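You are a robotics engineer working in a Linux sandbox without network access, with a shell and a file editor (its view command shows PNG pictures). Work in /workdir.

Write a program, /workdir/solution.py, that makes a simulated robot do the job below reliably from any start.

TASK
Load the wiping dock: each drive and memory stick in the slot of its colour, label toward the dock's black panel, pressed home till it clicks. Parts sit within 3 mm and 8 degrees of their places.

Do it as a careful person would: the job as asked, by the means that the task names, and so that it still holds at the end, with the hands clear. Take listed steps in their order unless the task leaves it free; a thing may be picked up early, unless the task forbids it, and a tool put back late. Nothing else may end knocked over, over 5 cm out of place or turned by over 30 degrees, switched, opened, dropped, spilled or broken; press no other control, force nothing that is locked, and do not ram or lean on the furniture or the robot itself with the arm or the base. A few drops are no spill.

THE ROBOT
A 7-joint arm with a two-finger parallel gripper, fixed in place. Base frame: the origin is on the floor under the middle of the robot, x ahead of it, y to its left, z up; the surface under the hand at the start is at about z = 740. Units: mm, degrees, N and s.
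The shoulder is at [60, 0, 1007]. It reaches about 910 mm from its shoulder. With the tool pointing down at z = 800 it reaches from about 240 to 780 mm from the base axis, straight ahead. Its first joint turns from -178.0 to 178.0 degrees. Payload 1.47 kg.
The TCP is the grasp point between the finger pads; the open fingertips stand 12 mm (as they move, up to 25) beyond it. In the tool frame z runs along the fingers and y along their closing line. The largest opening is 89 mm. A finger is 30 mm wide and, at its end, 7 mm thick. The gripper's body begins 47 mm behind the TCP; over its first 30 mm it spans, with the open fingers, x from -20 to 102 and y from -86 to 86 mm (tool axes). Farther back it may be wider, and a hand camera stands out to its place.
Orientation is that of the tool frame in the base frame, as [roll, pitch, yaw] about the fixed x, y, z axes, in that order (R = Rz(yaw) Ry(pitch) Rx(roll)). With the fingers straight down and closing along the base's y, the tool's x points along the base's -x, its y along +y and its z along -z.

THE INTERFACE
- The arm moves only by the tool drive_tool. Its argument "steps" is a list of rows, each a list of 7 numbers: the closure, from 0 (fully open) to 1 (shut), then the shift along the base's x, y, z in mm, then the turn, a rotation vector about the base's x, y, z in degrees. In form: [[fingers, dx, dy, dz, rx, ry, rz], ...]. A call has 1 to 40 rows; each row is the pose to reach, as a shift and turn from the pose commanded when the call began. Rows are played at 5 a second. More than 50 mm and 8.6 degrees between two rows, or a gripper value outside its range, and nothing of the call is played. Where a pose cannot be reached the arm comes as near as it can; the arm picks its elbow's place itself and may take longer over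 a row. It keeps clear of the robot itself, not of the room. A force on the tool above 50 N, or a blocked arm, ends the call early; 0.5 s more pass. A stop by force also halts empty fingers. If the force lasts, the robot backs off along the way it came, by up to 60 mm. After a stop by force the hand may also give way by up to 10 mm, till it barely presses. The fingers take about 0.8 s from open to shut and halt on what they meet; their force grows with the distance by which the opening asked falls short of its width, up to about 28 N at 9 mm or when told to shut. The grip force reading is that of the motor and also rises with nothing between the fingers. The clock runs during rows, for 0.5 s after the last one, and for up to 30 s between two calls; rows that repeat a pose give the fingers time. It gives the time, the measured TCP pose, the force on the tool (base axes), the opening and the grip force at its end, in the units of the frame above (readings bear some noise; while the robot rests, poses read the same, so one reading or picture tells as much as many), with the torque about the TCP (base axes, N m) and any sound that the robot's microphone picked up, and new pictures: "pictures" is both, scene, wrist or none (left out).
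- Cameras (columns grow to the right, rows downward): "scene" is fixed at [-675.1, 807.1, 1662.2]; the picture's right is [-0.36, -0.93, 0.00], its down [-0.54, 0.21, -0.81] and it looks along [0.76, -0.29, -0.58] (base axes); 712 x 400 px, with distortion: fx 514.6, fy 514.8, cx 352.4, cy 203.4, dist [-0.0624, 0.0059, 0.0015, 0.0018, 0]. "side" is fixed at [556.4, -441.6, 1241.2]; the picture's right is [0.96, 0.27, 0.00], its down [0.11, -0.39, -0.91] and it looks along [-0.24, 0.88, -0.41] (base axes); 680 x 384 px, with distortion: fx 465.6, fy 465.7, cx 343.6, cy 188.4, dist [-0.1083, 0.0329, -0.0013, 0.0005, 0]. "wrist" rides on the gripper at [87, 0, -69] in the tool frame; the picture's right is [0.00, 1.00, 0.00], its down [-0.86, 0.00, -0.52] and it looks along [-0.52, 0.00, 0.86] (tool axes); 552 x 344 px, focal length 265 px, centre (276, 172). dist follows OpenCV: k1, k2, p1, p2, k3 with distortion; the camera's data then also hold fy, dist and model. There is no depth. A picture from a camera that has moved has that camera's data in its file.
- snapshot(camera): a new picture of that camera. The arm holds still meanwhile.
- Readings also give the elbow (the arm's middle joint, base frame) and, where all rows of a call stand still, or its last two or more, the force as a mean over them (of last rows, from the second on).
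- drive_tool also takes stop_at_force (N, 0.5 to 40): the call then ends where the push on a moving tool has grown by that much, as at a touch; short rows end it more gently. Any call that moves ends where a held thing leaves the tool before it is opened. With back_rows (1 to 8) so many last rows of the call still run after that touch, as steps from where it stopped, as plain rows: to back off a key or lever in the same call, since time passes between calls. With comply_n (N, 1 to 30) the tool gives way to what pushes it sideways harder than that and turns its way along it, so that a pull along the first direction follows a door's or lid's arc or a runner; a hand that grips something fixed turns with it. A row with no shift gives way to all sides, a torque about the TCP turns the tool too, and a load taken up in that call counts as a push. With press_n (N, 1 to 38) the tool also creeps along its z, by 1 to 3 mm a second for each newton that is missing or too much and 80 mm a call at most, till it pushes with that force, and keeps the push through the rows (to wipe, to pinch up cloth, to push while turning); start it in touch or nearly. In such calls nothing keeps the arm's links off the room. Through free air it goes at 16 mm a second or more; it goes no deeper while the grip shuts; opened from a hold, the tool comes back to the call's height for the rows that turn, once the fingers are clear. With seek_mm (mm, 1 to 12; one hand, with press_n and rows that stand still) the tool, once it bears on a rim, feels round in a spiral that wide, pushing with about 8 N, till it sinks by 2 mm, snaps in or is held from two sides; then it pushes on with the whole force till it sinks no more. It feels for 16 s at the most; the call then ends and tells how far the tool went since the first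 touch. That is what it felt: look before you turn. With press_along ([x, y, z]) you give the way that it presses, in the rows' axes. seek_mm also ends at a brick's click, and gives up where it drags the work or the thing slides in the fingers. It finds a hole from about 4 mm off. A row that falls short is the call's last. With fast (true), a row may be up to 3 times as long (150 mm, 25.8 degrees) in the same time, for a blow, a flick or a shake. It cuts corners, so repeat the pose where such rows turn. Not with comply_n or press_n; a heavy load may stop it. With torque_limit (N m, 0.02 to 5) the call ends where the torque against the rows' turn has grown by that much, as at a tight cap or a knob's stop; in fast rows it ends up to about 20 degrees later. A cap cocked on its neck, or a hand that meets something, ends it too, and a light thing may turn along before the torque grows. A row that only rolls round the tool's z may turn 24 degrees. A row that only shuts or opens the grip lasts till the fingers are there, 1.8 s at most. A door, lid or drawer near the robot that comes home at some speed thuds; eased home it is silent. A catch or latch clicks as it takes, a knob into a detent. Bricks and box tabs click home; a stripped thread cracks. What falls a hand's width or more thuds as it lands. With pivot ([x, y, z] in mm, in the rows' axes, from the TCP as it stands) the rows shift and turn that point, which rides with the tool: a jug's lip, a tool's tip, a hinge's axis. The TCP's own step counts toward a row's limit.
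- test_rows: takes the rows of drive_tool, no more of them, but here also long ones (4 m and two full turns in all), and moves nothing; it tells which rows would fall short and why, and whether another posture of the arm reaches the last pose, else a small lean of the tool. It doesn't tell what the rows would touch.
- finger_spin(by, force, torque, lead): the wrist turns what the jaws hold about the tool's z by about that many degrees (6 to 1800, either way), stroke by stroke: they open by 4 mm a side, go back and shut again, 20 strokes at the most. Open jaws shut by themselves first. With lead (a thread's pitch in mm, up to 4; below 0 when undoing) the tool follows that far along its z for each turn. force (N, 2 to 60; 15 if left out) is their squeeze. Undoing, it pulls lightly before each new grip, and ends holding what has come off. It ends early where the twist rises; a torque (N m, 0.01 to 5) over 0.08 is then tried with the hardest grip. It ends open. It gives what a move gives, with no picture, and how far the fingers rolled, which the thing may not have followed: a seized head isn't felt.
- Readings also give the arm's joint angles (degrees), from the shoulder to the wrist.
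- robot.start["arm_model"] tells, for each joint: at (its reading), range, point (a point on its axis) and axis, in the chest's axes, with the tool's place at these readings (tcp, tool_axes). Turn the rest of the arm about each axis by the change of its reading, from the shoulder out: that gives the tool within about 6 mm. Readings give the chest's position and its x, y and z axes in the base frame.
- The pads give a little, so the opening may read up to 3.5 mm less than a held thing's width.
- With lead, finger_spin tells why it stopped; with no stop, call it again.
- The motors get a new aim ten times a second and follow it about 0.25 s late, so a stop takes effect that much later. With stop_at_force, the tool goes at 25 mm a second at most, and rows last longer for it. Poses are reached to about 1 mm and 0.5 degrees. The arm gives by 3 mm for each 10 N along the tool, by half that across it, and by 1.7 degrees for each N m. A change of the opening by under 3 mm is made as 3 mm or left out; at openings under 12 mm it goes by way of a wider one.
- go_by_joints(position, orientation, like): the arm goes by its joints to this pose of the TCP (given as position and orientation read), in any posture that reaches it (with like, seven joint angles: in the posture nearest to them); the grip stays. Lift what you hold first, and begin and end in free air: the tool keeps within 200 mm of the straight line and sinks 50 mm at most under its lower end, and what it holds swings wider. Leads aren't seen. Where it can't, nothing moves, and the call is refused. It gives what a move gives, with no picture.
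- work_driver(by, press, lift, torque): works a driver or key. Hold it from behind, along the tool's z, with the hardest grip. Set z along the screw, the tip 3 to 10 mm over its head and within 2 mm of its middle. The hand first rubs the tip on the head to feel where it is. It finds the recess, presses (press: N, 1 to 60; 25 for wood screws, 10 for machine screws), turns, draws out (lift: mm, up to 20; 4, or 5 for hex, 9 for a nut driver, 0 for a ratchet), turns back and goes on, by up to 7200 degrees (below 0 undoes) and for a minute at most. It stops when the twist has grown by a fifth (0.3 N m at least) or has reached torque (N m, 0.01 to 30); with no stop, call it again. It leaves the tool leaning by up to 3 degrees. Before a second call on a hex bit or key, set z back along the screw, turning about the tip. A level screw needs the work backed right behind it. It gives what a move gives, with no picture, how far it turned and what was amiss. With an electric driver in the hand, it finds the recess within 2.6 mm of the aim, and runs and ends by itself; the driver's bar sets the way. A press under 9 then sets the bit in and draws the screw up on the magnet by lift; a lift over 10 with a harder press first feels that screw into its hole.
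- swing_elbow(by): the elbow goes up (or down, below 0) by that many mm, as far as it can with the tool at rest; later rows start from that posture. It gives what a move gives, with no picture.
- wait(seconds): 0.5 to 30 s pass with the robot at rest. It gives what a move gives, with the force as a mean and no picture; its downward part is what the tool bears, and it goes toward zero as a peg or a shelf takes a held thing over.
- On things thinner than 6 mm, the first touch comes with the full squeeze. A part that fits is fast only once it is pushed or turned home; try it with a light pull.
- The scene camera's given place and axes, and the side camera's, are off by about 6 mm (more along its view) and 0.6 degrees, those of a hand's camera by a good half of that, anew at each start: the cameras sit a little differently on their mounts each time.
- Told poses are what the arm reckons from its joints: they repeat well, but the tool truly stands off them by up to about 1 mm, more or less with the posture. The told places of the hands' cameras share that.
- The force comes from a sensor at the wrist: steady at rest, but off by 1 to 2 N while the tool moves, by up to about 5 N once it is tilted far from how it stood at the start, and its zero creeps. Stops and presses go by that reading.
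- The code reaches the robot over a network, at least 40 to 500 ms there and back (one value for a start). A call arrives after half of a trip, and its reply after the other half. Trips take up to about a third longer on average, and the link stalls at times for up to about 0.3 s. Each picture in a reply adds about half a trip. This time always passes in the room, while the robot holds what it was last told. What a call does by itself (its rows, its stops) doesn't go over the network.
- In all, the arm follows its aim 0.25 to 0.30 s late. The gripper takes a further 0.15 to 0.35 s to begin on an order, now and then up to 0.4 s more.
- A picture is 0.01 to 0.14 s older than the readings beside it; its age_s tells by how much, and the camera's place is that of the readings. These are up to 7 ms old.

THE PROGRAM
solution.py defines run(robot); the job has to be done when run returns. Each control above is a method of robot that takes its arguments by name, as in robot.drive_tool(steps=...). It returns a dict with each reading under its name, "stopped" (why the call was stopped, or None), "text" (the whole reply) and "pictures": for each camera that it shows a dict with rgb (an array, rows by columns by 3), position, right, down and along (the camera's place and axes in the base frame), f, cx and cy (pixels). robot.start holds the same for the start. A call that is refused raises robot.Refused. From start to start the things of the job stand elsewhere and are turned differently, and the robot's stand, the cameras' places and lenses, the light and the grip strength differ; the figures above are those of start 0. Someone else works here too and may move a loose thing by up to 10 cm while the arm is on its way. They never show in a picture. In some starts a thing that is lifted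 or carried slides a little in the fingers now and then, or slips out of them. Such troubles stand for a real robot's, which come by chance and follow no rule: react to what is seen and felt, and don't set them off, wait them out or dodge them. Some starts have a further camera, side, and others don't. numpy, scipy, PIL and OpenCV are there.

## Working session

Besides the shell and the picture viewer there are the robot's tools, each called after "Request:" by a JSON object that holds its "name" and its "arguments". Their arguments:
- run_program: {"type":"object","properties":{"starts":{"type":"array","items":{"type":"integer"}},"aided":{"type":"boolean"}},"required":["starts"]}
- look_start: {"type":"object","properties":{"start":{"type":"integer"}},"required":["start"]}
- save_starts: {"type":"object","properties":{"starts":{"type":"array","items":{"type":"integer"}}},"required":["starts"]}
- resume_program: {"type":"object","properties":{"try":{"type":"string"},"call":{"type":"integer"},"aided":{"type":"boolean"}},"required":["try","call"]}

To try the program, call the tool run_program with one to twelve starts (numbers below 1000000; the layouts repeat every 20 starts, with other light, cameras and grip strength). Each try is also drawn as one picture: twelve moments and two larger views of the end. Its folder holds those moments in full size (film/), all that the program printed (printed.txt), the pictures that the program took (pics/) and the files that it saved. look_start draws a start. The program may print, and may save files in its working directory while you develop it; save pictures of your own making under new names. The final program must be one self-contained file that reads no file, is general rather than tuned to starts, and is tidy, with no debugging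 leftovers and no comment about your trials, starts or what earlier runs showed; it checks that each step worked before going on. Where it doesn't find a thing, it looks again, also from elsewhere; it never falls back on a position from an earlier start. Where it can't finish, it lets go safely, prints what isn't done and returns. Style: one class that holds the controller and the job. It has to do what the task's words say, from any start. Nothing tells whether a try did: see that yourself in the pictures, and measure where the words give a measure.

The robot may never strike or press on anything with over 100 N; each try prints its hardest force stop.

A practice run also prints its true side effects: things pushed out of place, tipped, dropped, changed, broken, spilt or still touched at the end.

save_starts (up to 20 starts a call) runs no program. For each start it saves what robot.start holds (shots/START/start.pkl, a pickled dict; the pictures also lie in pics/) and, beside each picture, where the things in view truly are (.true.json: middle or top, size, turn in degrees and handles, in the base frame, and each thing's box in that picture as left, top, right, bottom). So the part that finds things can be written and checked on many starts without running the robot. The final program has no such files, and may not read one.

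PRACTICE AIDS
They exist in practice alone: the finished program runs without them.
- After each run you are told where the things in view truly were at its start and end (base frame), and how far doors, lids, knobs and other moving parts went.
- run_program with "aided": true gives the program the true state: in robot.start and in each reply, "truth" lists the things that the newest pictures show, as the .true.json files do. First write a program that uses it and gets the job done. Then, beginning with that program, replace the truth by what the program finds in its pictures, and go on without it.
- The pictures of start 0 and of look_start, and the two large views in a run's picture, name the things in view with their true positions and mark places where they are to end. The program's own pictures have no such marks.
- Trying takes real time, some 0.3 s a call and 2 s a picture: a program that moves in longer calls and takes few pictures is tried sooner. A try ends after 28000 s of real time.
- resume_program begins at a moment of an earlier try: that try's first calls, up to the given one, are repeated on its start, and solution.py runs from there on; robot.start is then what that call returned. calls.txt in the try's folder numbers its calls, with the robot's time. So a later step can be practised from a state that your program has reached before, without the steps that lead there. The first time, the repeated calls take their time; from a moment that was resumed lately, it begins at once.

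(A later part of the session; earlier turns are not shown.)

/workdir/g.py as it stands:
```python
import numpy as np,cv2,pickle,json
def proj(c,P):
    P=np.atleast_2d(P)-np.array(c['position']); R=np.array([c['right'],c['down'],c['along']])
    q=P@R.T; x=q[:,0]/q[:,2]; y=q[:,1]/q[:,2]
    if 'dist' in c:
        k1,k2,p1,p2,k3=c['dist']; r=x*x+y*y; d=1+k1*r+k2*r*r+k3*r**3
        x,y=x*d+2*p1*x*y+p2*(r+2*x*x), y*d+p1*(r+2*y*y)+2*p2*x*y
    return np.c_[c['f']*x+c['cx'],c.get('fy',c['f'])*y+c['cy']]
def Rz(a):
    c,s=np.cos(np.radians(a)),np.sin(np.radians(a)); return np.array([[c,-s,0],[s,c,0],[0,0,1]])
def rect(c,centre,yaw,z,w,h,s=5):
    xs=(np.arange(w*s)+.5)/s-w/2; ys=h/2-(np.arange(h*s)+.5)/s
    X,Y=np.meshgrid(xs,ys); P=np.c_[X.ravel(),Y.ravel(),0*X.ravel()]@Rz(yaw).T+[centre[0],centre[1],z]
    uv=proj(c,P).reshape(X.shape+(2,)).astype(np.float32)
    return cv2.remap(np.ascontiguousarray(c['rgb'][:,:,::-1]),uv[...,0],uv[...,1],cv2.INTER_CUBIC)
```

View /workdir/pics/a.png

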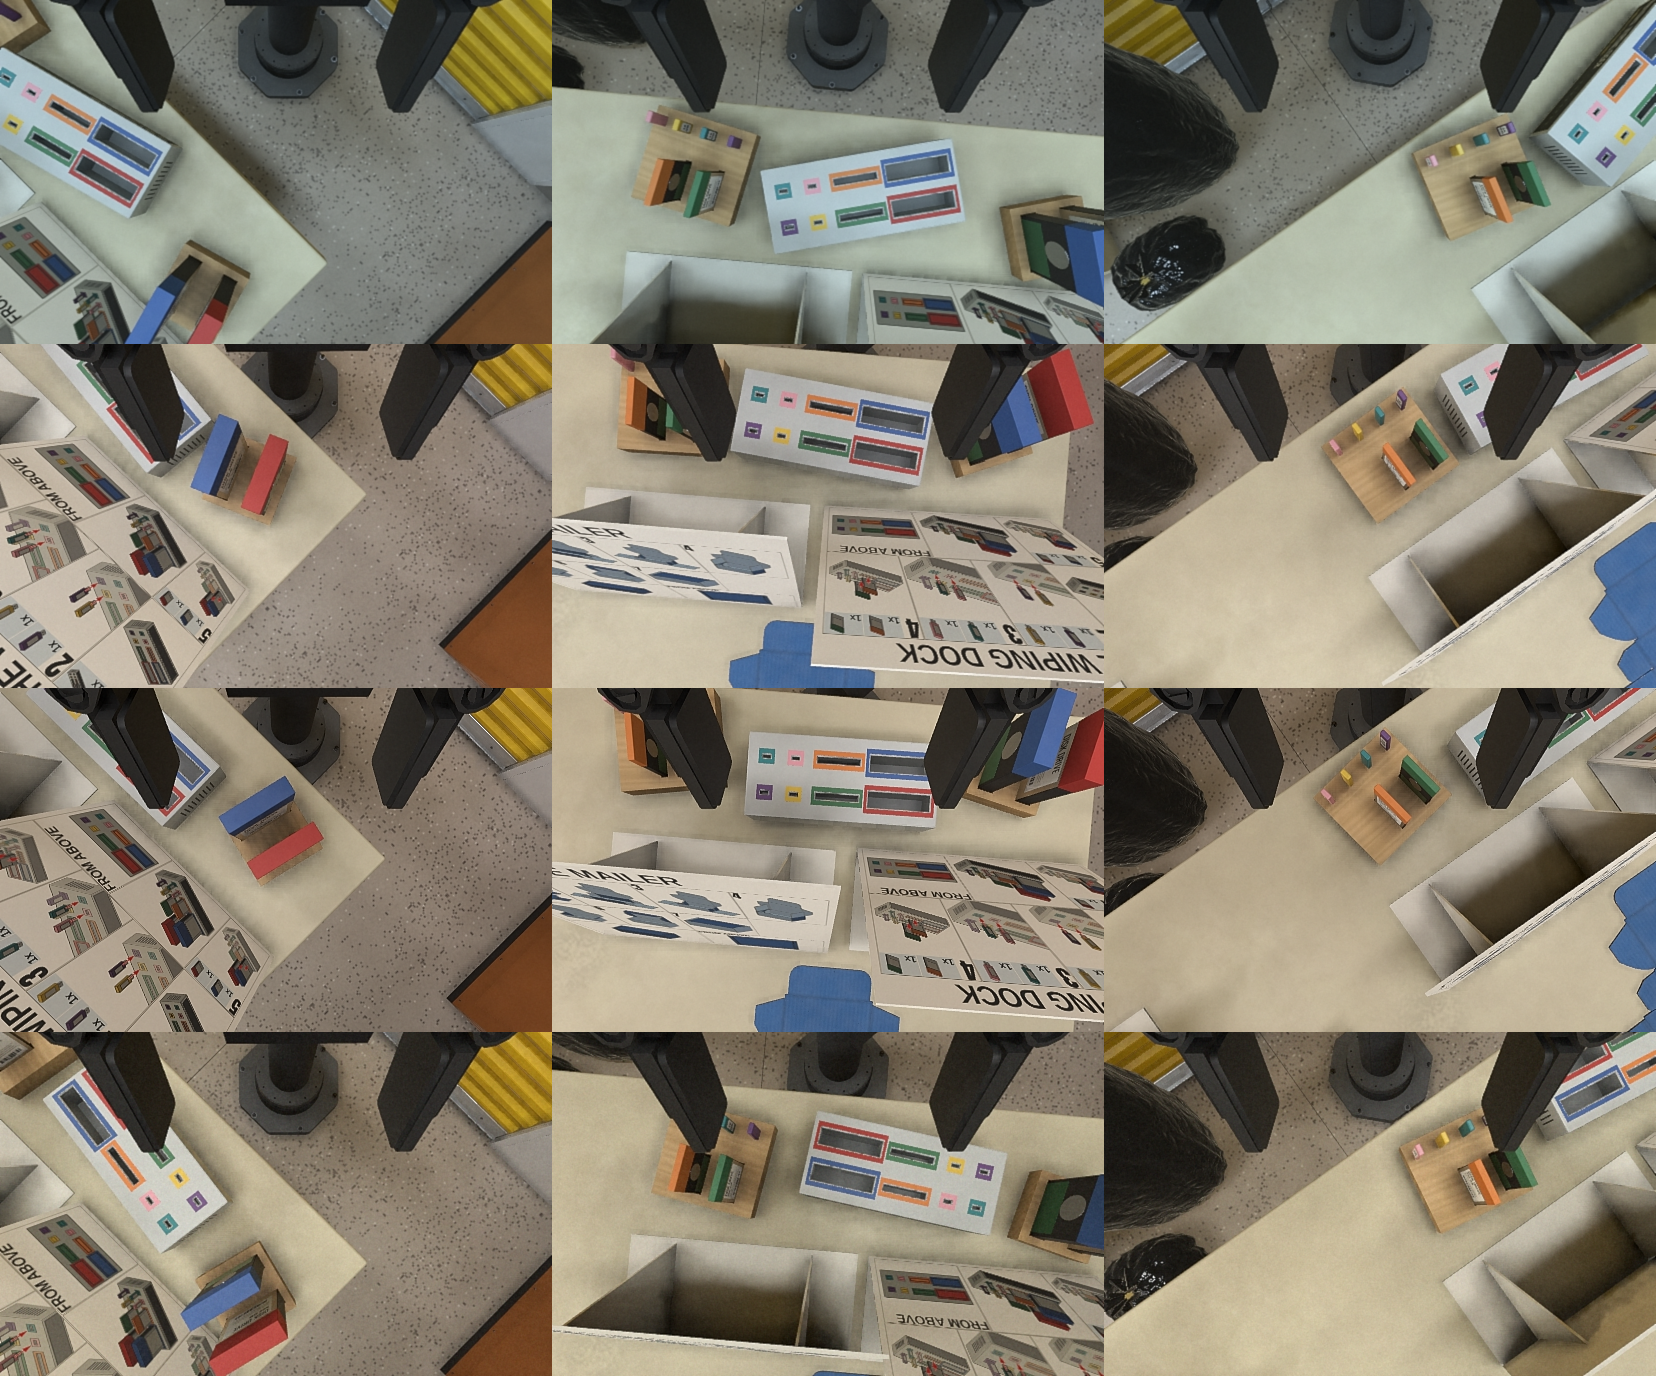

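View /workdir/pics/b.png

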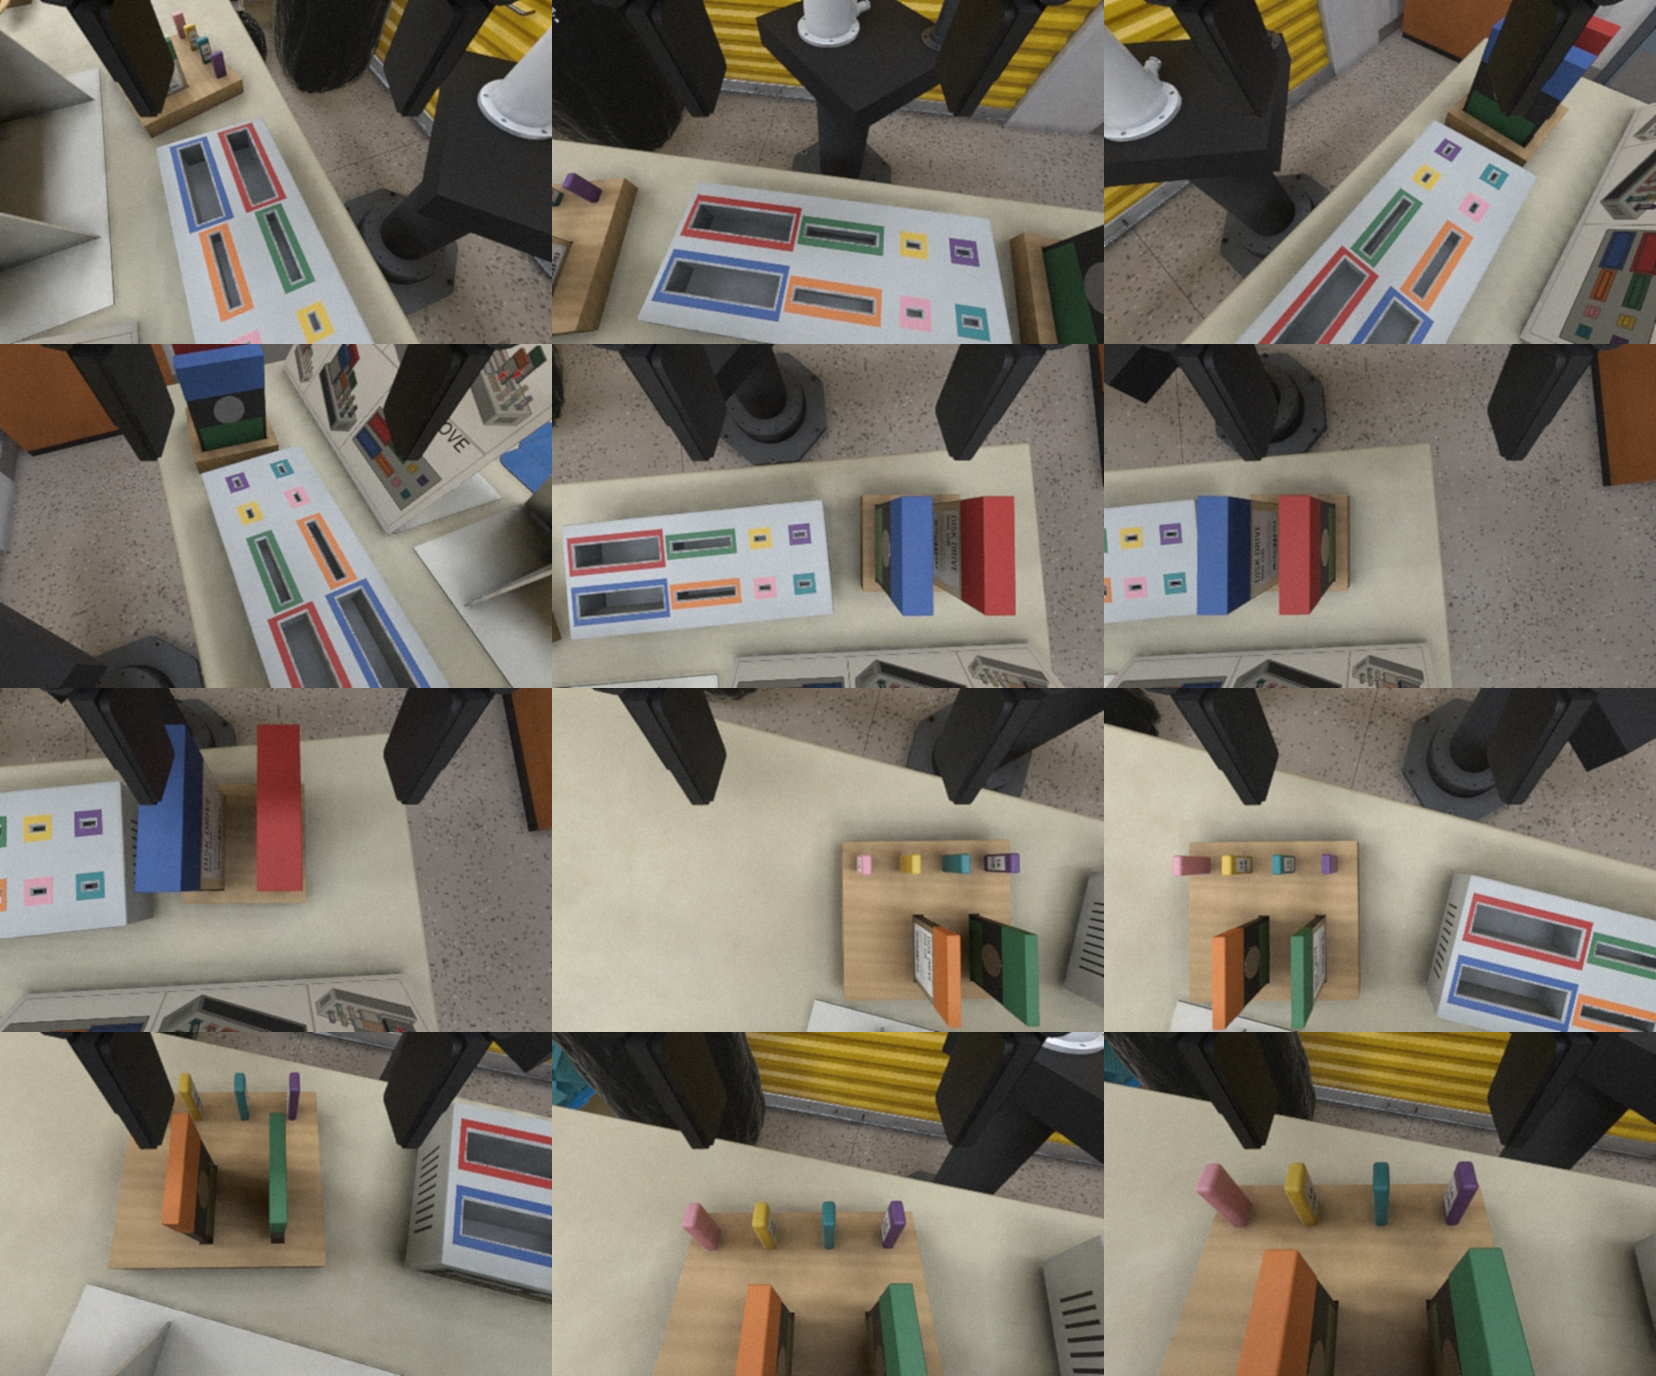

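```bash
cd /workdir; cat > geo1.py <<'E'
from g import *
from scipy.spatial.transform import Rotation as Rot
from scipy.optimize import least_squares
from scipy.ndimage import map_coordinates
names=['red','blue','green','orange','yellow','pink','purple','teal']
M=np.array([[-98,30,118,48],[-98,-30,118,48],[7,30,86,31],[7,-30,86,31],[80,30,27,25.5],[80,-30,27,25.5],[129,30,27,25.5],[129,-30,27,25.5]],float)
def cam(c,d):
    R=np.array([c['right'],c['down'],c['along']]).T; U,_,V=np.linalg.svd(R); R=U@V
    return R@Rot.from_rotvec(d[3:],degrees=True).as_matrix(), c['position']+R@d[:3]
def pr(c,d,P):
    R,t=cam(c,d); q=(P-t)@R; return q[:,:2]/q[:,2:]*c['f']+[c['cx'],c['cy']]
S=[] # rim, side, frac
for k in range(8):
    for sd in range(4):
        L=M[k,2] if sd>1 else M[k,3]
        for u in np.linspace(-.38,.38,int(L/4)): S.append((k,sd,u))
S=np.array(S); K=S[:,0].astype(int); SD=S[:,1].astype(int); U=S[:,2]
N=np.array([[1,0],[-1,0],[0,1],[0,-1]])[SD]; TT=N[:,::-1]*[1,-1]
def pts(M,pose):
    p=M[K,:2]+(N*.5+TT*U[:,None])*M[K,2:]
    return np.c_[p,0*U]@Rz(pose[3]).T+pose[:3], np.c_[TT,0*U]@Rz(pose[3]).T, np.c_[N,0*U]@Rz(pose[3]).T
def meas(c,d,pose,rad):
    P,T,Nn=pts(M,pose); u=pr(c,d,P); t=pr(c,d,P+T)-u; n=t[:,::-1]*[1,-1]; n/=np.linalg.norm(n,axis=1)[:,None]
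    n*=np.sign(((pr(c,d,P+Nn)-u)*n).sum(1))[:,None]
    s=np.arange(-rad-2,rad+2.01,.25); xy=u[:,None]+n[:,None]*s[None,:,None]
    im=c['rgb'].astype(np.float32)
    pf=np.stack([map_coordinates(im[...,i],[xy[...,1],xy[...,0]],order=1) for i in range(3)],-1)
    sat=pf.max(-1)-pf.min(-1); mn=pf.min(-1)
    gsig=(mn[:,4:]-mn[:,:-4]); ss=s[2:-2]
    gs=np.where(abs(ss)<=rad,gsig,0); j=gs.argmax(1)
    w=np.clip(gsig-0.4*gs.max(1)[:,None],0,None)*(abs(ss[None]-ss[j][:,None])<=1.5)
    off=(w*ss).sum(1)/(w.sum(1)+1e-9)
    ok=(gs.max(1)>8)&(u>6).all(1)&(u<[546,338]).all(1)&(mn[:,-1]>90)&(sat.max(1)>25)
    return u+n*off[:,None],n,ok
data=[]
for i in (0,1,2,3,4,5,9,13,16,17):
    T,O=pickle.load(open(f'runs/004_start{i}/tour.pkl','rb'))
    dk=T[0]; pose=np.array([*dk['centre'][:2],802,dk['yaw']]); C=[o['pictures']['wrist'] for o in O if o['tag']=='calib']
    x=np.r_[np.zeros(6),pose,0]
    for rad in (8,5,3,2):
        ms=[meas(c,x[:6],x[6:10],rad) for c in C]
        def f(x,M=M,C=C,ms=ms):
            P=pts(M,x[6:10])[0]
            return np.concatenate([(((pr(c,x[:6],P)-m[0])*m[1]).sum(1)+x[10])[m[2]] for c,m in zip(C,ms)]+[[(x[8]-802)*1]])
        x=least_squares(f,x,loss='cauchy',f_scale=rad/6).x
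    data.append((C,ms,x,pose))
    r=f(x); print(i,x[:6].round(2),(x[6:10]-pose).round(2),x[10].round(2),np.median(abs(r)).round(3),len(r))
# joint model
for it in range(4):
    def F(m):
        out=[]
        for C,ms,x,_ in data:
            P=pts(m.reshape(8,4),x[6:10])[0]
            out+=[(((pr(c,x[:6],P)-q[0])*q[1]).sum(1)+x[10])[q[2]] for c,q in zip(C,ms)]
        return np.concatenate(out)
    M=least_squares(F,M.ravel(),loss='cauchy',f_scale=.3).x.reshape(8,4)
    for C,ms,x,pose in data:
        def f(x):
            P=pts(M,x[6:10])[0]
            return np.concatenate([(((pr(c,x[:6],P)-m[0])*m[1]).sum(1)+x[10])[m[2]] for c,m in zip(C,ms)]+[[(x[8]-802)*1]])
        x[:]=least_squares(f,x,loss='cauchy',f_scale=.3).x
        if it==3: print(x[:6].round(2),(x[6:10]-pose).round(2),x[10].round(2),np.median(abs(f(x))).round(3))
print(M.round(2))
pickle.dump([d[2] for d in data],open('cal.pkl','wb'))
E
time python3 geo1.py
```

```text
0 [-1.07 -5.43 -2.38 -0.06  1.35 -2.49] [-2.15  2.65 -0.    2.44] -0.46 0.225 1514
1 [-0.59  1.97  1.12 -0.36 -0.08 -0.39] [-0.08  0.37 -0.02  0.83] -0.3 0.264 1486
2 [-7.11 -0.64 -4.41 -0.05  2.16 -4.32] [-1.4   0.45  0.01  5.14] -0.14 0.342 1550
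3 [23.46 -1.57  0.43 -0.37 -7.82 12.7 ] [ 6.230e+00 -5.370e+00 -1.000e-02 -1.508e+01] -0.37 0.272 1538
4 [-35.89   5.91   8.42  -0.12  13.57 -22.31] [-13.34   6.34  -0.    25.89] -0.45 0.248 1523
5 [-7.91 -3.08 -3.2  -0.26  3.65 -5.73] [-1.77  1.54 -0.01  7.13] -0.28 0.26 1525
9 [-3.37 -0.84 -5.14 -0.08  1.24 -1.77] [-0.26  0.37 -0.    1.98] -0.24 0.22 1488
13 [-5.48  1.47 -2.01 -0.37  2.8  -5.58] [-2.54  2.71  0.    6.24] -0.28 0.275 1563
16 [-21.1    0.9    2.89  -0.62   7.58 -12.85] [-8.04  3.08 -0.   15.73] -0.3 0.237 1480
17 [-16.49   1.87 -12.22  -0.59   4.44  -7.71] [-3.31  1.16 -0.    8.47] -0.51 0.238 1378
[-1.   -4.14 -2.6   0.18  1.14 -1.56] [-1.64  2.44 -0.    1.49] -0.41 0.068
[ 7.85  4.34  1.17  0.06 -3.27  5.21] [ 3.   -1.29 -0.02 -5.65] -0.26 0.1
[-8.79 -0.85 -2.94 -0.05  2.56 -4.69] [-1.82  0.69  0.06  5.63] -0.3 0.093
[-13.62  -2.02  -0.39  -0.16   4.55  -7.71] [-3.33  2.77  0.01  8.77] -0.36 0.122
[-38.31   8.93   9.01   0.29  14.57 -23.81] [-14.21   6.52  -0.    27.66] -0.4 0.09
[ 9.11 -0.98 -3.29  0.11 -1.9   3.35] [ 2.61 -2.06 -0.02 -3.5 ] -0.25 0.085
[-4.39  0.71 -5.72  0.2   1.59 -2.41] [-0.32  0.51  0.    2.73] -0.18 0.099
[-0.41  2.57 -1.71 -0.09  0.85 -1.94] [-0.45  1.86 -0.    2.06] -0.31 0.083
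[-27.62   3.72   3.61  -0.38   9.85 -16.34] [-10.31   3.46   0.    19.84] -0.26 0.09
[-18.12   3.62 -12.35  -0.33   5.03  -8.74] [-3.96  1.75  0.    9.66] -0.43 0.081
[[-96.81  30.26 118.08  47.63]
 [-96.84 -30.22 118.15  47.72]
 [  7.06  30.22  86.26  31.13]
 [  7.05 -30.23  86.25  31.09]
 [ 79.62  30.22  27.14  25.56]
 [ 79.59 -30.22  27.26  25.74]
 [128.03  30.22  27.24  25.67]
 [128.04 -30.28  27.26  25.68]]
real	0m10.065s
user	0m18.986s
sys	0m0.196s
```

```bash
cd /workdir; sed -i "s/if o\['tag'\]=='calib'\]/if o['tag'] in ('calib','survey','side desktop drive')]/; s/^M=np.array.*/M=np.array([[-96,30,117.2,47.3],[-96,-30,117.2,47.3],[7,30,85.6,30.9],[7,-30,85.6,30.9],[79,30,27,25.5],[79,-30,27,25.5],[127,30,27,25.5],[127,-30,27,25.5]],float)/; s/\[\[(x\[8\]-802)\*1\]\]/[[(x[8]-802)*.01],x[3:6]]/g; s/(8,5,3,2)/(6,4,3,2)/; s/range(4):\n    def F/range(4):/" geo1.py; python3 geo1.py
```

```text
0 [ 2.04 -4.18 -0.39  0.26  0.16  0.06] [-0.88  1.78 -0.05 -0.42] -0.39 0.083 2854
1 [-1.25  3.46  2.63 -0.03 -0.06  0.03] [0.01 0.12 0.77 0.43] -0.26 0.11 2641
2 [-0.44 -1.14 -1.82 -0.03 -0.16 -0.34] [ 0.34 -0.88  1.23  0.51] -0.3 0.099 2885
3 [ 0.7  -2.71  2.02  0.06 -0.17 -0.06] [ 0.48 -0.02 -0.46 -0.22] -0.36 0.119 2710
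4 [1.47 0.7  5.84 0.2  0.13 0.09] [-0.99  1.07  0.47 -0.26] -0.4 0.112 2690
5 [ 3.26 -1.47 -1.7   0.12 -0.03  0.42] [ 1.09 -0.96  0.54 -0.06] -0.25 0.099 2496
9 [-0.25  0.61 -3.85  0.25  0.19  0.02] [ 0.63 -0.55  0.49 -0.11] -0.2 0.109 2380
13 [ 3.08  1.61  0.11 -0.23 -0.34 -0.01] [ 0.52  1.13  0.43 -0.21] -0.3 0.12 2540
16 [ 0.86 -0.31  2.89 -0.38 -0.2   0.27] [-0.28  0.58  0.6   0.42] -0.25 0.122 2707
17 [ -2.3    2.15 -10.83  -0.16  -0.21  -0.08] [-0.22 -1.95 -0.18 -0.47] -0.43 0.093 2672
[ 2.04 -4.18 -0.39  0.26  0.16  0.06] [-0.87  1.78 -0.07 -0.42] -0.38 0.082
[-1.26  3.43  2.64 -0.03 -0.05  0.03] [0.01 0.12 0.75 0.43] -0.24 0.109
[-0.45 -1.06 -1.89 -0.02 -0.16 -0.34] [ 0.35 -0.88  1.25  0.51] -0.28 0.095
[ 0.69 -2.69  2.    0.06 -0.17 -0.06] [ 0.48 -0.02 -0.45 -0.22] -0.34 0.112
[1.51 0.77 5.79 0.21 0.12 0.09] [-1.    1.08  0.48 -0.25] -0.37 0.109
[ 3.25 -1.45 -1.72  0.13 -0.03  0.42] [ 1.1  -0.97  0.52 -0.06] -0.23 0.094
[-0.24  0.61 -3.85  0.25  0.19  0.02] [ 0.63 -0.55  0.48 -0.11] -0.18 0.107
[ 3.09  1.68  0.07 -0.21 -0.35 -0.01] [ 0.52  1.14  0.44 -0.2 ] -0.27 0.116
[ 0.89 -0.23  2.85 -0.37 -0.2   0.26] [-0.28  0.59  0.63  0.42] -0.23 0.119
[ -2.3    2.15 -10.84  -0.16  -0.22  -0.08] [-0.22 -1.95 -0.2  -0.46] -0.41 0.091
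[[-96.06  30.   117.07  47.23]
 [-96.07 -30.   117.13  47.32]
 [  7.1   29.98  85.42  30.85]
 [  7.1  -30.    85.42  30.81]
 [ 79.02  30.    26.98  25.32]
 [ 78.98 -29.97  27.09  25.52]
 [127.06  30.01  27.    25.42]
 [127.05 -30.02  27.03  25.43]]
```

```bash
cd /workdir; cat > col.py <<'E'
from g import *
from scipy.spatial.transform import Rotation as Rot
from scipy.ndimage import map_coordinates
np.set_printoptions(linewidth=200,suppress=True)
names=['red','blue','green','orange','yellow','pink','purple','teal']
M=np.array([[-96,30,117.2,47.3],[-96,-30,117.2,47.3],[7,30,85.6,30.9],[7,-30,85.6,30.9],[79,30,27,25.5],[79,-30,27,25.5],[127,30,27,25.5],[127,-30,27,25.5]],float)
def cam(c,d):
    R=np.array([c['right'],c['down'],c['along']]).T; U,_,V=np.linalg.svd(R); R=U@V
    return R@Rot.from_rotvec(d[3:],degrees=True).as_matrix(), c['position']+R@d[:3]
def pr(c,d,P):
    R,t=cam(c,d); q=(P-t)@R; return q[:,:2]/q[:,2:]*c['f']+[c['cx'],c['cy']]
def sm(c,d,P):
    u=pr(c,d,P); return np.median(np.stack([map_coordinates(c['rgb'][...,i].astype(float),[u[:,1],u[:,0]],order=1) for i in range(3)],-1),0)
cal=pickle.load(open('cal.pkl','rb'))
A=[];B=[]
for i,x in zip((0,1,2,3,4,5,9,13,16,17),cal):
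    T,O=pickle.load(open(f'runs/004_start{i}/tour.pkl','rb'))
    c=O[5]['pictures']['wrist']
    W=lambda p:np.c_[p,np.zeros(len(p))]@Rz(x[9]).T+x[6:9]
    white=sm(c,x[:6],W(np.array([[a,0] for a in range(-100,130,10)])))
    rim=[sm(c,x[:6],W(np.array([[m[0]+a*m[2],m[1]+s*(m[3]/2-4)] for a in (-.3,0,.3) for s in (-1,1)]))) for m in M]
    tops=[]
    for k,t in enumerate(T[1:9]):
        c=O[8 if k<2 else 11]['pictures']['wrist']
        tops.append(sm(c,x[:6],np.array([[a*t['size'][0],0,0] for a in (-.2,-.1,0,.1,.2)])@Rz(t['yaw']).T+[*t['centre'][:2],t['foot_top_z'][1]]))
    tops=np.array(tops)[[0,1,2,3,4,6,5,7]]
    wood=sm(c,x[:6],np.array([[(T[3]['centre'][0]+T[8]['centre'][0])/2+a,(T[3]['centre'][1]+T[8]['centre'][1])/2,770] for a in (-3,0,3)]))
    print(i,white.round(),*[tuple(int(v) for v in r) for r in rim]); print('   wood',wood.round(),*[tuple(int(v) for v in r) for r in tops])
    A.append(np.array(rim)/white); B.append(np.vstack([tops,wood])/white)
print(np.mean(A,0).round(2),np.std(A,0).round(2).max(1)); print(np.mean(B,0).round(2),np.std(B,0).round(2).max(1))
E
python3 col.py
```

```text
0 [168. 166. 160.] (142, 55, 50) (67, 84, 122) (66, 101, 72) (185, 113, 68) (200, 166, 72) (197, 138, 146) (103, 75, 115) (31, 59, 59)
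   wood [139. 112.  79.] (163, 62, 57) (76, 96, 140) (81, 120, 88) (200, 123, 73) (215, 184, 106) (213, 156, 163) (121, 94, 130) (96, 142, 143)
1 [168. 170. 165.] (0, 0, 0) (71, 94, 140) (75, 111, 84) (176, 106, 58) (188, 161, 73) (181, 127, 135) (100, 77, 113) (60, 114, 115)
   wood [160. 132.  92.] (162, 64, 60) (75, 99, 146) (76, 118, 88) (206, 129, 78) (213, 185, 103) (225, 168, 176) (111, 85, 124) (85, 137, 139)
2 [204. 202. 189.] (0, 0, 0) (95, 118, 168) (96, 138, 99) (219, 128, 67) (223, 183, 74) (222, 149, 152) (118, 85, 123) (69, 131, 127)
   wood [186. 150. 104.] (192, 75, 67) (93, 115, 161) (96, 140, 100) (236, 144, 83) (247, 209, 114) (249, 182, 183) (138, 104, 141) (109, 160, 155)
3 [159. 179. 185.] (154, 74, 74) (63, 95, 153) (71, 120, 97) (159, 106, 64) (171, 161, 78) (170, 134, 151) (85, 73, 113) (58, 121, 132)
   wood [129. 116.  91.] (156, 69, 69) (70, 103, 162) (78, 131, 105) (192, 134, 87) (200, 194, 123) (196, 164, 183) (115, 103, 150) (92, 152, 164)
4 [176. 182. 186.] (153, 65, 61) (72, 98, 152) (66, 106, 81) (199, 128, 82) (201, 175, 79) (208, 153, 171) (103, 77, 129) (65, 130, 138)
   wood [157. 134. 102.] (171, 70, 68) (80, 108, 164) (82, 126, 99) (206, 133, 85) (216, 191, 110) (223, 169, 186) (116, 93, 139) (89, 146, 154)
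5 [193. 193. 191.] (186, 83, 80) (83, 109, 164) (89, 131, 101) (199, 118, 66) (222, 187, 85) (201, 139, 149) (117, 87, 132) (65, 125, 128)
   wood [170. 142. 106.] (181, 70, 67) (85, 111, 165) (91, 137, 104) (225, 142, 87) (239, 208, 123) (238, 180, 192) (132, 105, 149) (107, 161, 165)
9 [183. 181. 174.] (174, 76, 71) (80, 103, 153) (83, 118, 89) (190, 112, 59) (194, 160, 72) (197, 134, 141) (102, 76, 110) (64, 118, 119)
   wood [143. 114.  82.] (193, 78, 72) (91, 114, 165) (76, 111, 82) (187, 114, 68) (203, 173, 95) (203, 147, 154) (111, 85, 121) (88, 133, 135)
13 [214. 220. 229.] (0, 0, 0) (94, 123, 197) (99, 151, 124) (225, 141, 89) (246, 214, 105) (219, 156, 177) (124, 97, 156) (70, 138, 149)
   wood [156. 131. 102.] (193, 79, 80) (90, 120, 188) (91, 140, 114) (230, 145, 95) (245, 217, 136) (241, 184, 205) (135, 111, 166) (112, 169, 183)
16 [188. 189. 179.] (158, 62, 56) (78, 101, 145) (75, 114, 81) (212, 132, 79) (220, 187, 79) (111, 80, 82) (116, 85, 125) (0, 0, 0)
   wood [136. 108.  76.] (178, 71, 64) (83, 107, 152) (75, 113, 81) (192, 118, 70) (206, 179, 103) (206, 153, 157) (113, 89, 121) (93, 137, 134)
17 [170. 165. 156.] (162, 71, 64) (72, 94, 135) (76, 111, 79) (174, 100, 51) (193, 158, 66) (179, 122, 124) (103, 76, 108) (57, 109, 107)
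   wood [146. 116.  81.] (151, 58, 52) (71, 89, 125) (74, 109, 78) (190, 117, 67) (208, 176, 98) (206, 151, 153) (114, 89, 115) (98, 137, 134)
[[0.64 0.27 0.26]
 [0.43 0.55 0.85]
 [0.44 0.65 0.5 ]
 [1.07 0.64 0.38]
 [1.13 0.95 0.43]
 [1.04 0.73 0.79]
 [0.59 0.44 0.68]
 [0.3  0.57 0.59]] [0.42 0.04 0.04 0.04 0.04 0.16 0.03 0.22]
[[0.96 0.38 0.37]
 [0.45 0.58 0.87]
 [0.45 0.68 0.52]
 [1.14 0.71 0.44]
 [1.21 1.04 0.62]
 [1.21 0.9  0.97]
 [0.67 0.52 0.75]
 [0.54 0.8  0.83]
 [0.84 0.68 0.51]] [0.04 0.04 0.04 0.07 0.06 0.08 0.04 0.04 0.07]
```

```bash
cd /workdir; cat > col2.py <<'E'
exec(open('col.py').read().split("A=[];B=[]")[0])
img=np.full((1000,1300,3),255,np.uint8)
def put(rgb,white,col,big):
    L=np.log((rgb+4)/(white+4)); a=(L[0]-L[1])/2**.5; b=(L[0]+L[1]-2*L[2])/6**.5
    cv2.circle(img,(int(550+a*600),int(650-b*600)),4 if big else 2,col,1 if big else -1)
cols=[(0,0,255),(255,0,0),(0,160,0),(0,128,255),(0,210,210),(128,0,128),(200,120,255),(160,160,0)]
br={}
for i,x in zip((0,1,2,3,4,5,9,13,16,17),cal):
    T,O=pickle.load(open(f'runs/004_start{i}/tour.pkl','rb'))
    c=O[5]['pictures']['wrist']
    W=lambda p:np.c_[p,np.zeros(len(p))]@Rz(x[9]).T+x[6:9]
    white=sm(c,x[:6],W(np.array([[a,0] for a in range(-100,130,10)])))
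    for o in O[8:]:
        c=o['pictures']['wrist']
        for k,t in enumerate(T[1:9]):
            if (k<2)!=('desk' in o['tag']): continue
            R=Rz(t['yaw']); top=np.array([*t['centre'][:2],t['foot_top_z'][1]]); w,h=t['size'][:2]
            for n,p in (((0,0,1),(0,0,0)),((1,0,0),(w/2,0,-8)),((-1,0,0),(-w/2,0,-8)),((0,1,0),(0,h/2,-8)),((0,-1,0),(0,-h/2,-6))):
                P=top+R@p; v=c['position']-P; u=pr(c,x[:6],P[None])[0]
                if (R@n)@v/np.linalg.norm(v)<.3 or not(5<u[0]<545 and 5<u[1]<225): continue
                s=sm(c,x[:6],P[None]); put(s,white,cols[k],n[2]); br.setdefault((k,n[2]),[]).append(s.max()/white.max())
        if 'desk' not in o['tag']:
            R=Rz(T[4]['yaw']); m=(np.array(T[5]['centre'])+T[8]['centre'])/2
            for dx,dy in [(a,b) for a in (-15,20,30) for b in (-60,-45,0,45,60)]+[(a,22) for a in(60,80,100)]:
                P=np.array([*m[:2],770])+R@[dx,dy,0]; u=pr(c,x[:6],P[None])[0]
                if 5<u[0]<545 and 5<u[1]<225: put(sm(c,x[:6],P[None]),white,(60,60,60),0)
cv2.line(img,(550,0),(550,1000),(0,0,0));cv2.line(img,(0,650),(1300,650),(0,0,0))
for r in (.25,.5,.75): cv2.circle(img,(550,650),int(r*600),(200,200,200))
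cv2.imwrite('pics/a.png',img)
for k in sorted(br): print(k,np.percentile(br[k],[5,50,95]).round(2))
E
python3 col2.py
```

```text
(0, 0) [0.52 0.54 0.62]
(0, 1) [0.73 0.92 1.07]
(1, 0) [0.22 0.29 0.32]
(1, 1) [0.4  0.83 0.96]
(2, 0) [0.38 0.42 0.45]
(2, 1) [0.45 0.67 0.73]
(3, 0) [0.47 0.64 0.95]
(3, 1) [0.89 1.04 1.2 ]
(4, 0) [0.59 0.7  0.82]
(4, 1) [0.77 1.03 1.24]
(5, 0) [0.34 0.39 0.43]
(5, 1) [0.46 0.64 0.77]
(6, 0) [0.5  0.68 0.86]
(6, 1) [0.84 1.06 1.27]
(7, 0) [0.35 0.42 0.49]
(7, 1) [0.46 0.67 0.85]
```

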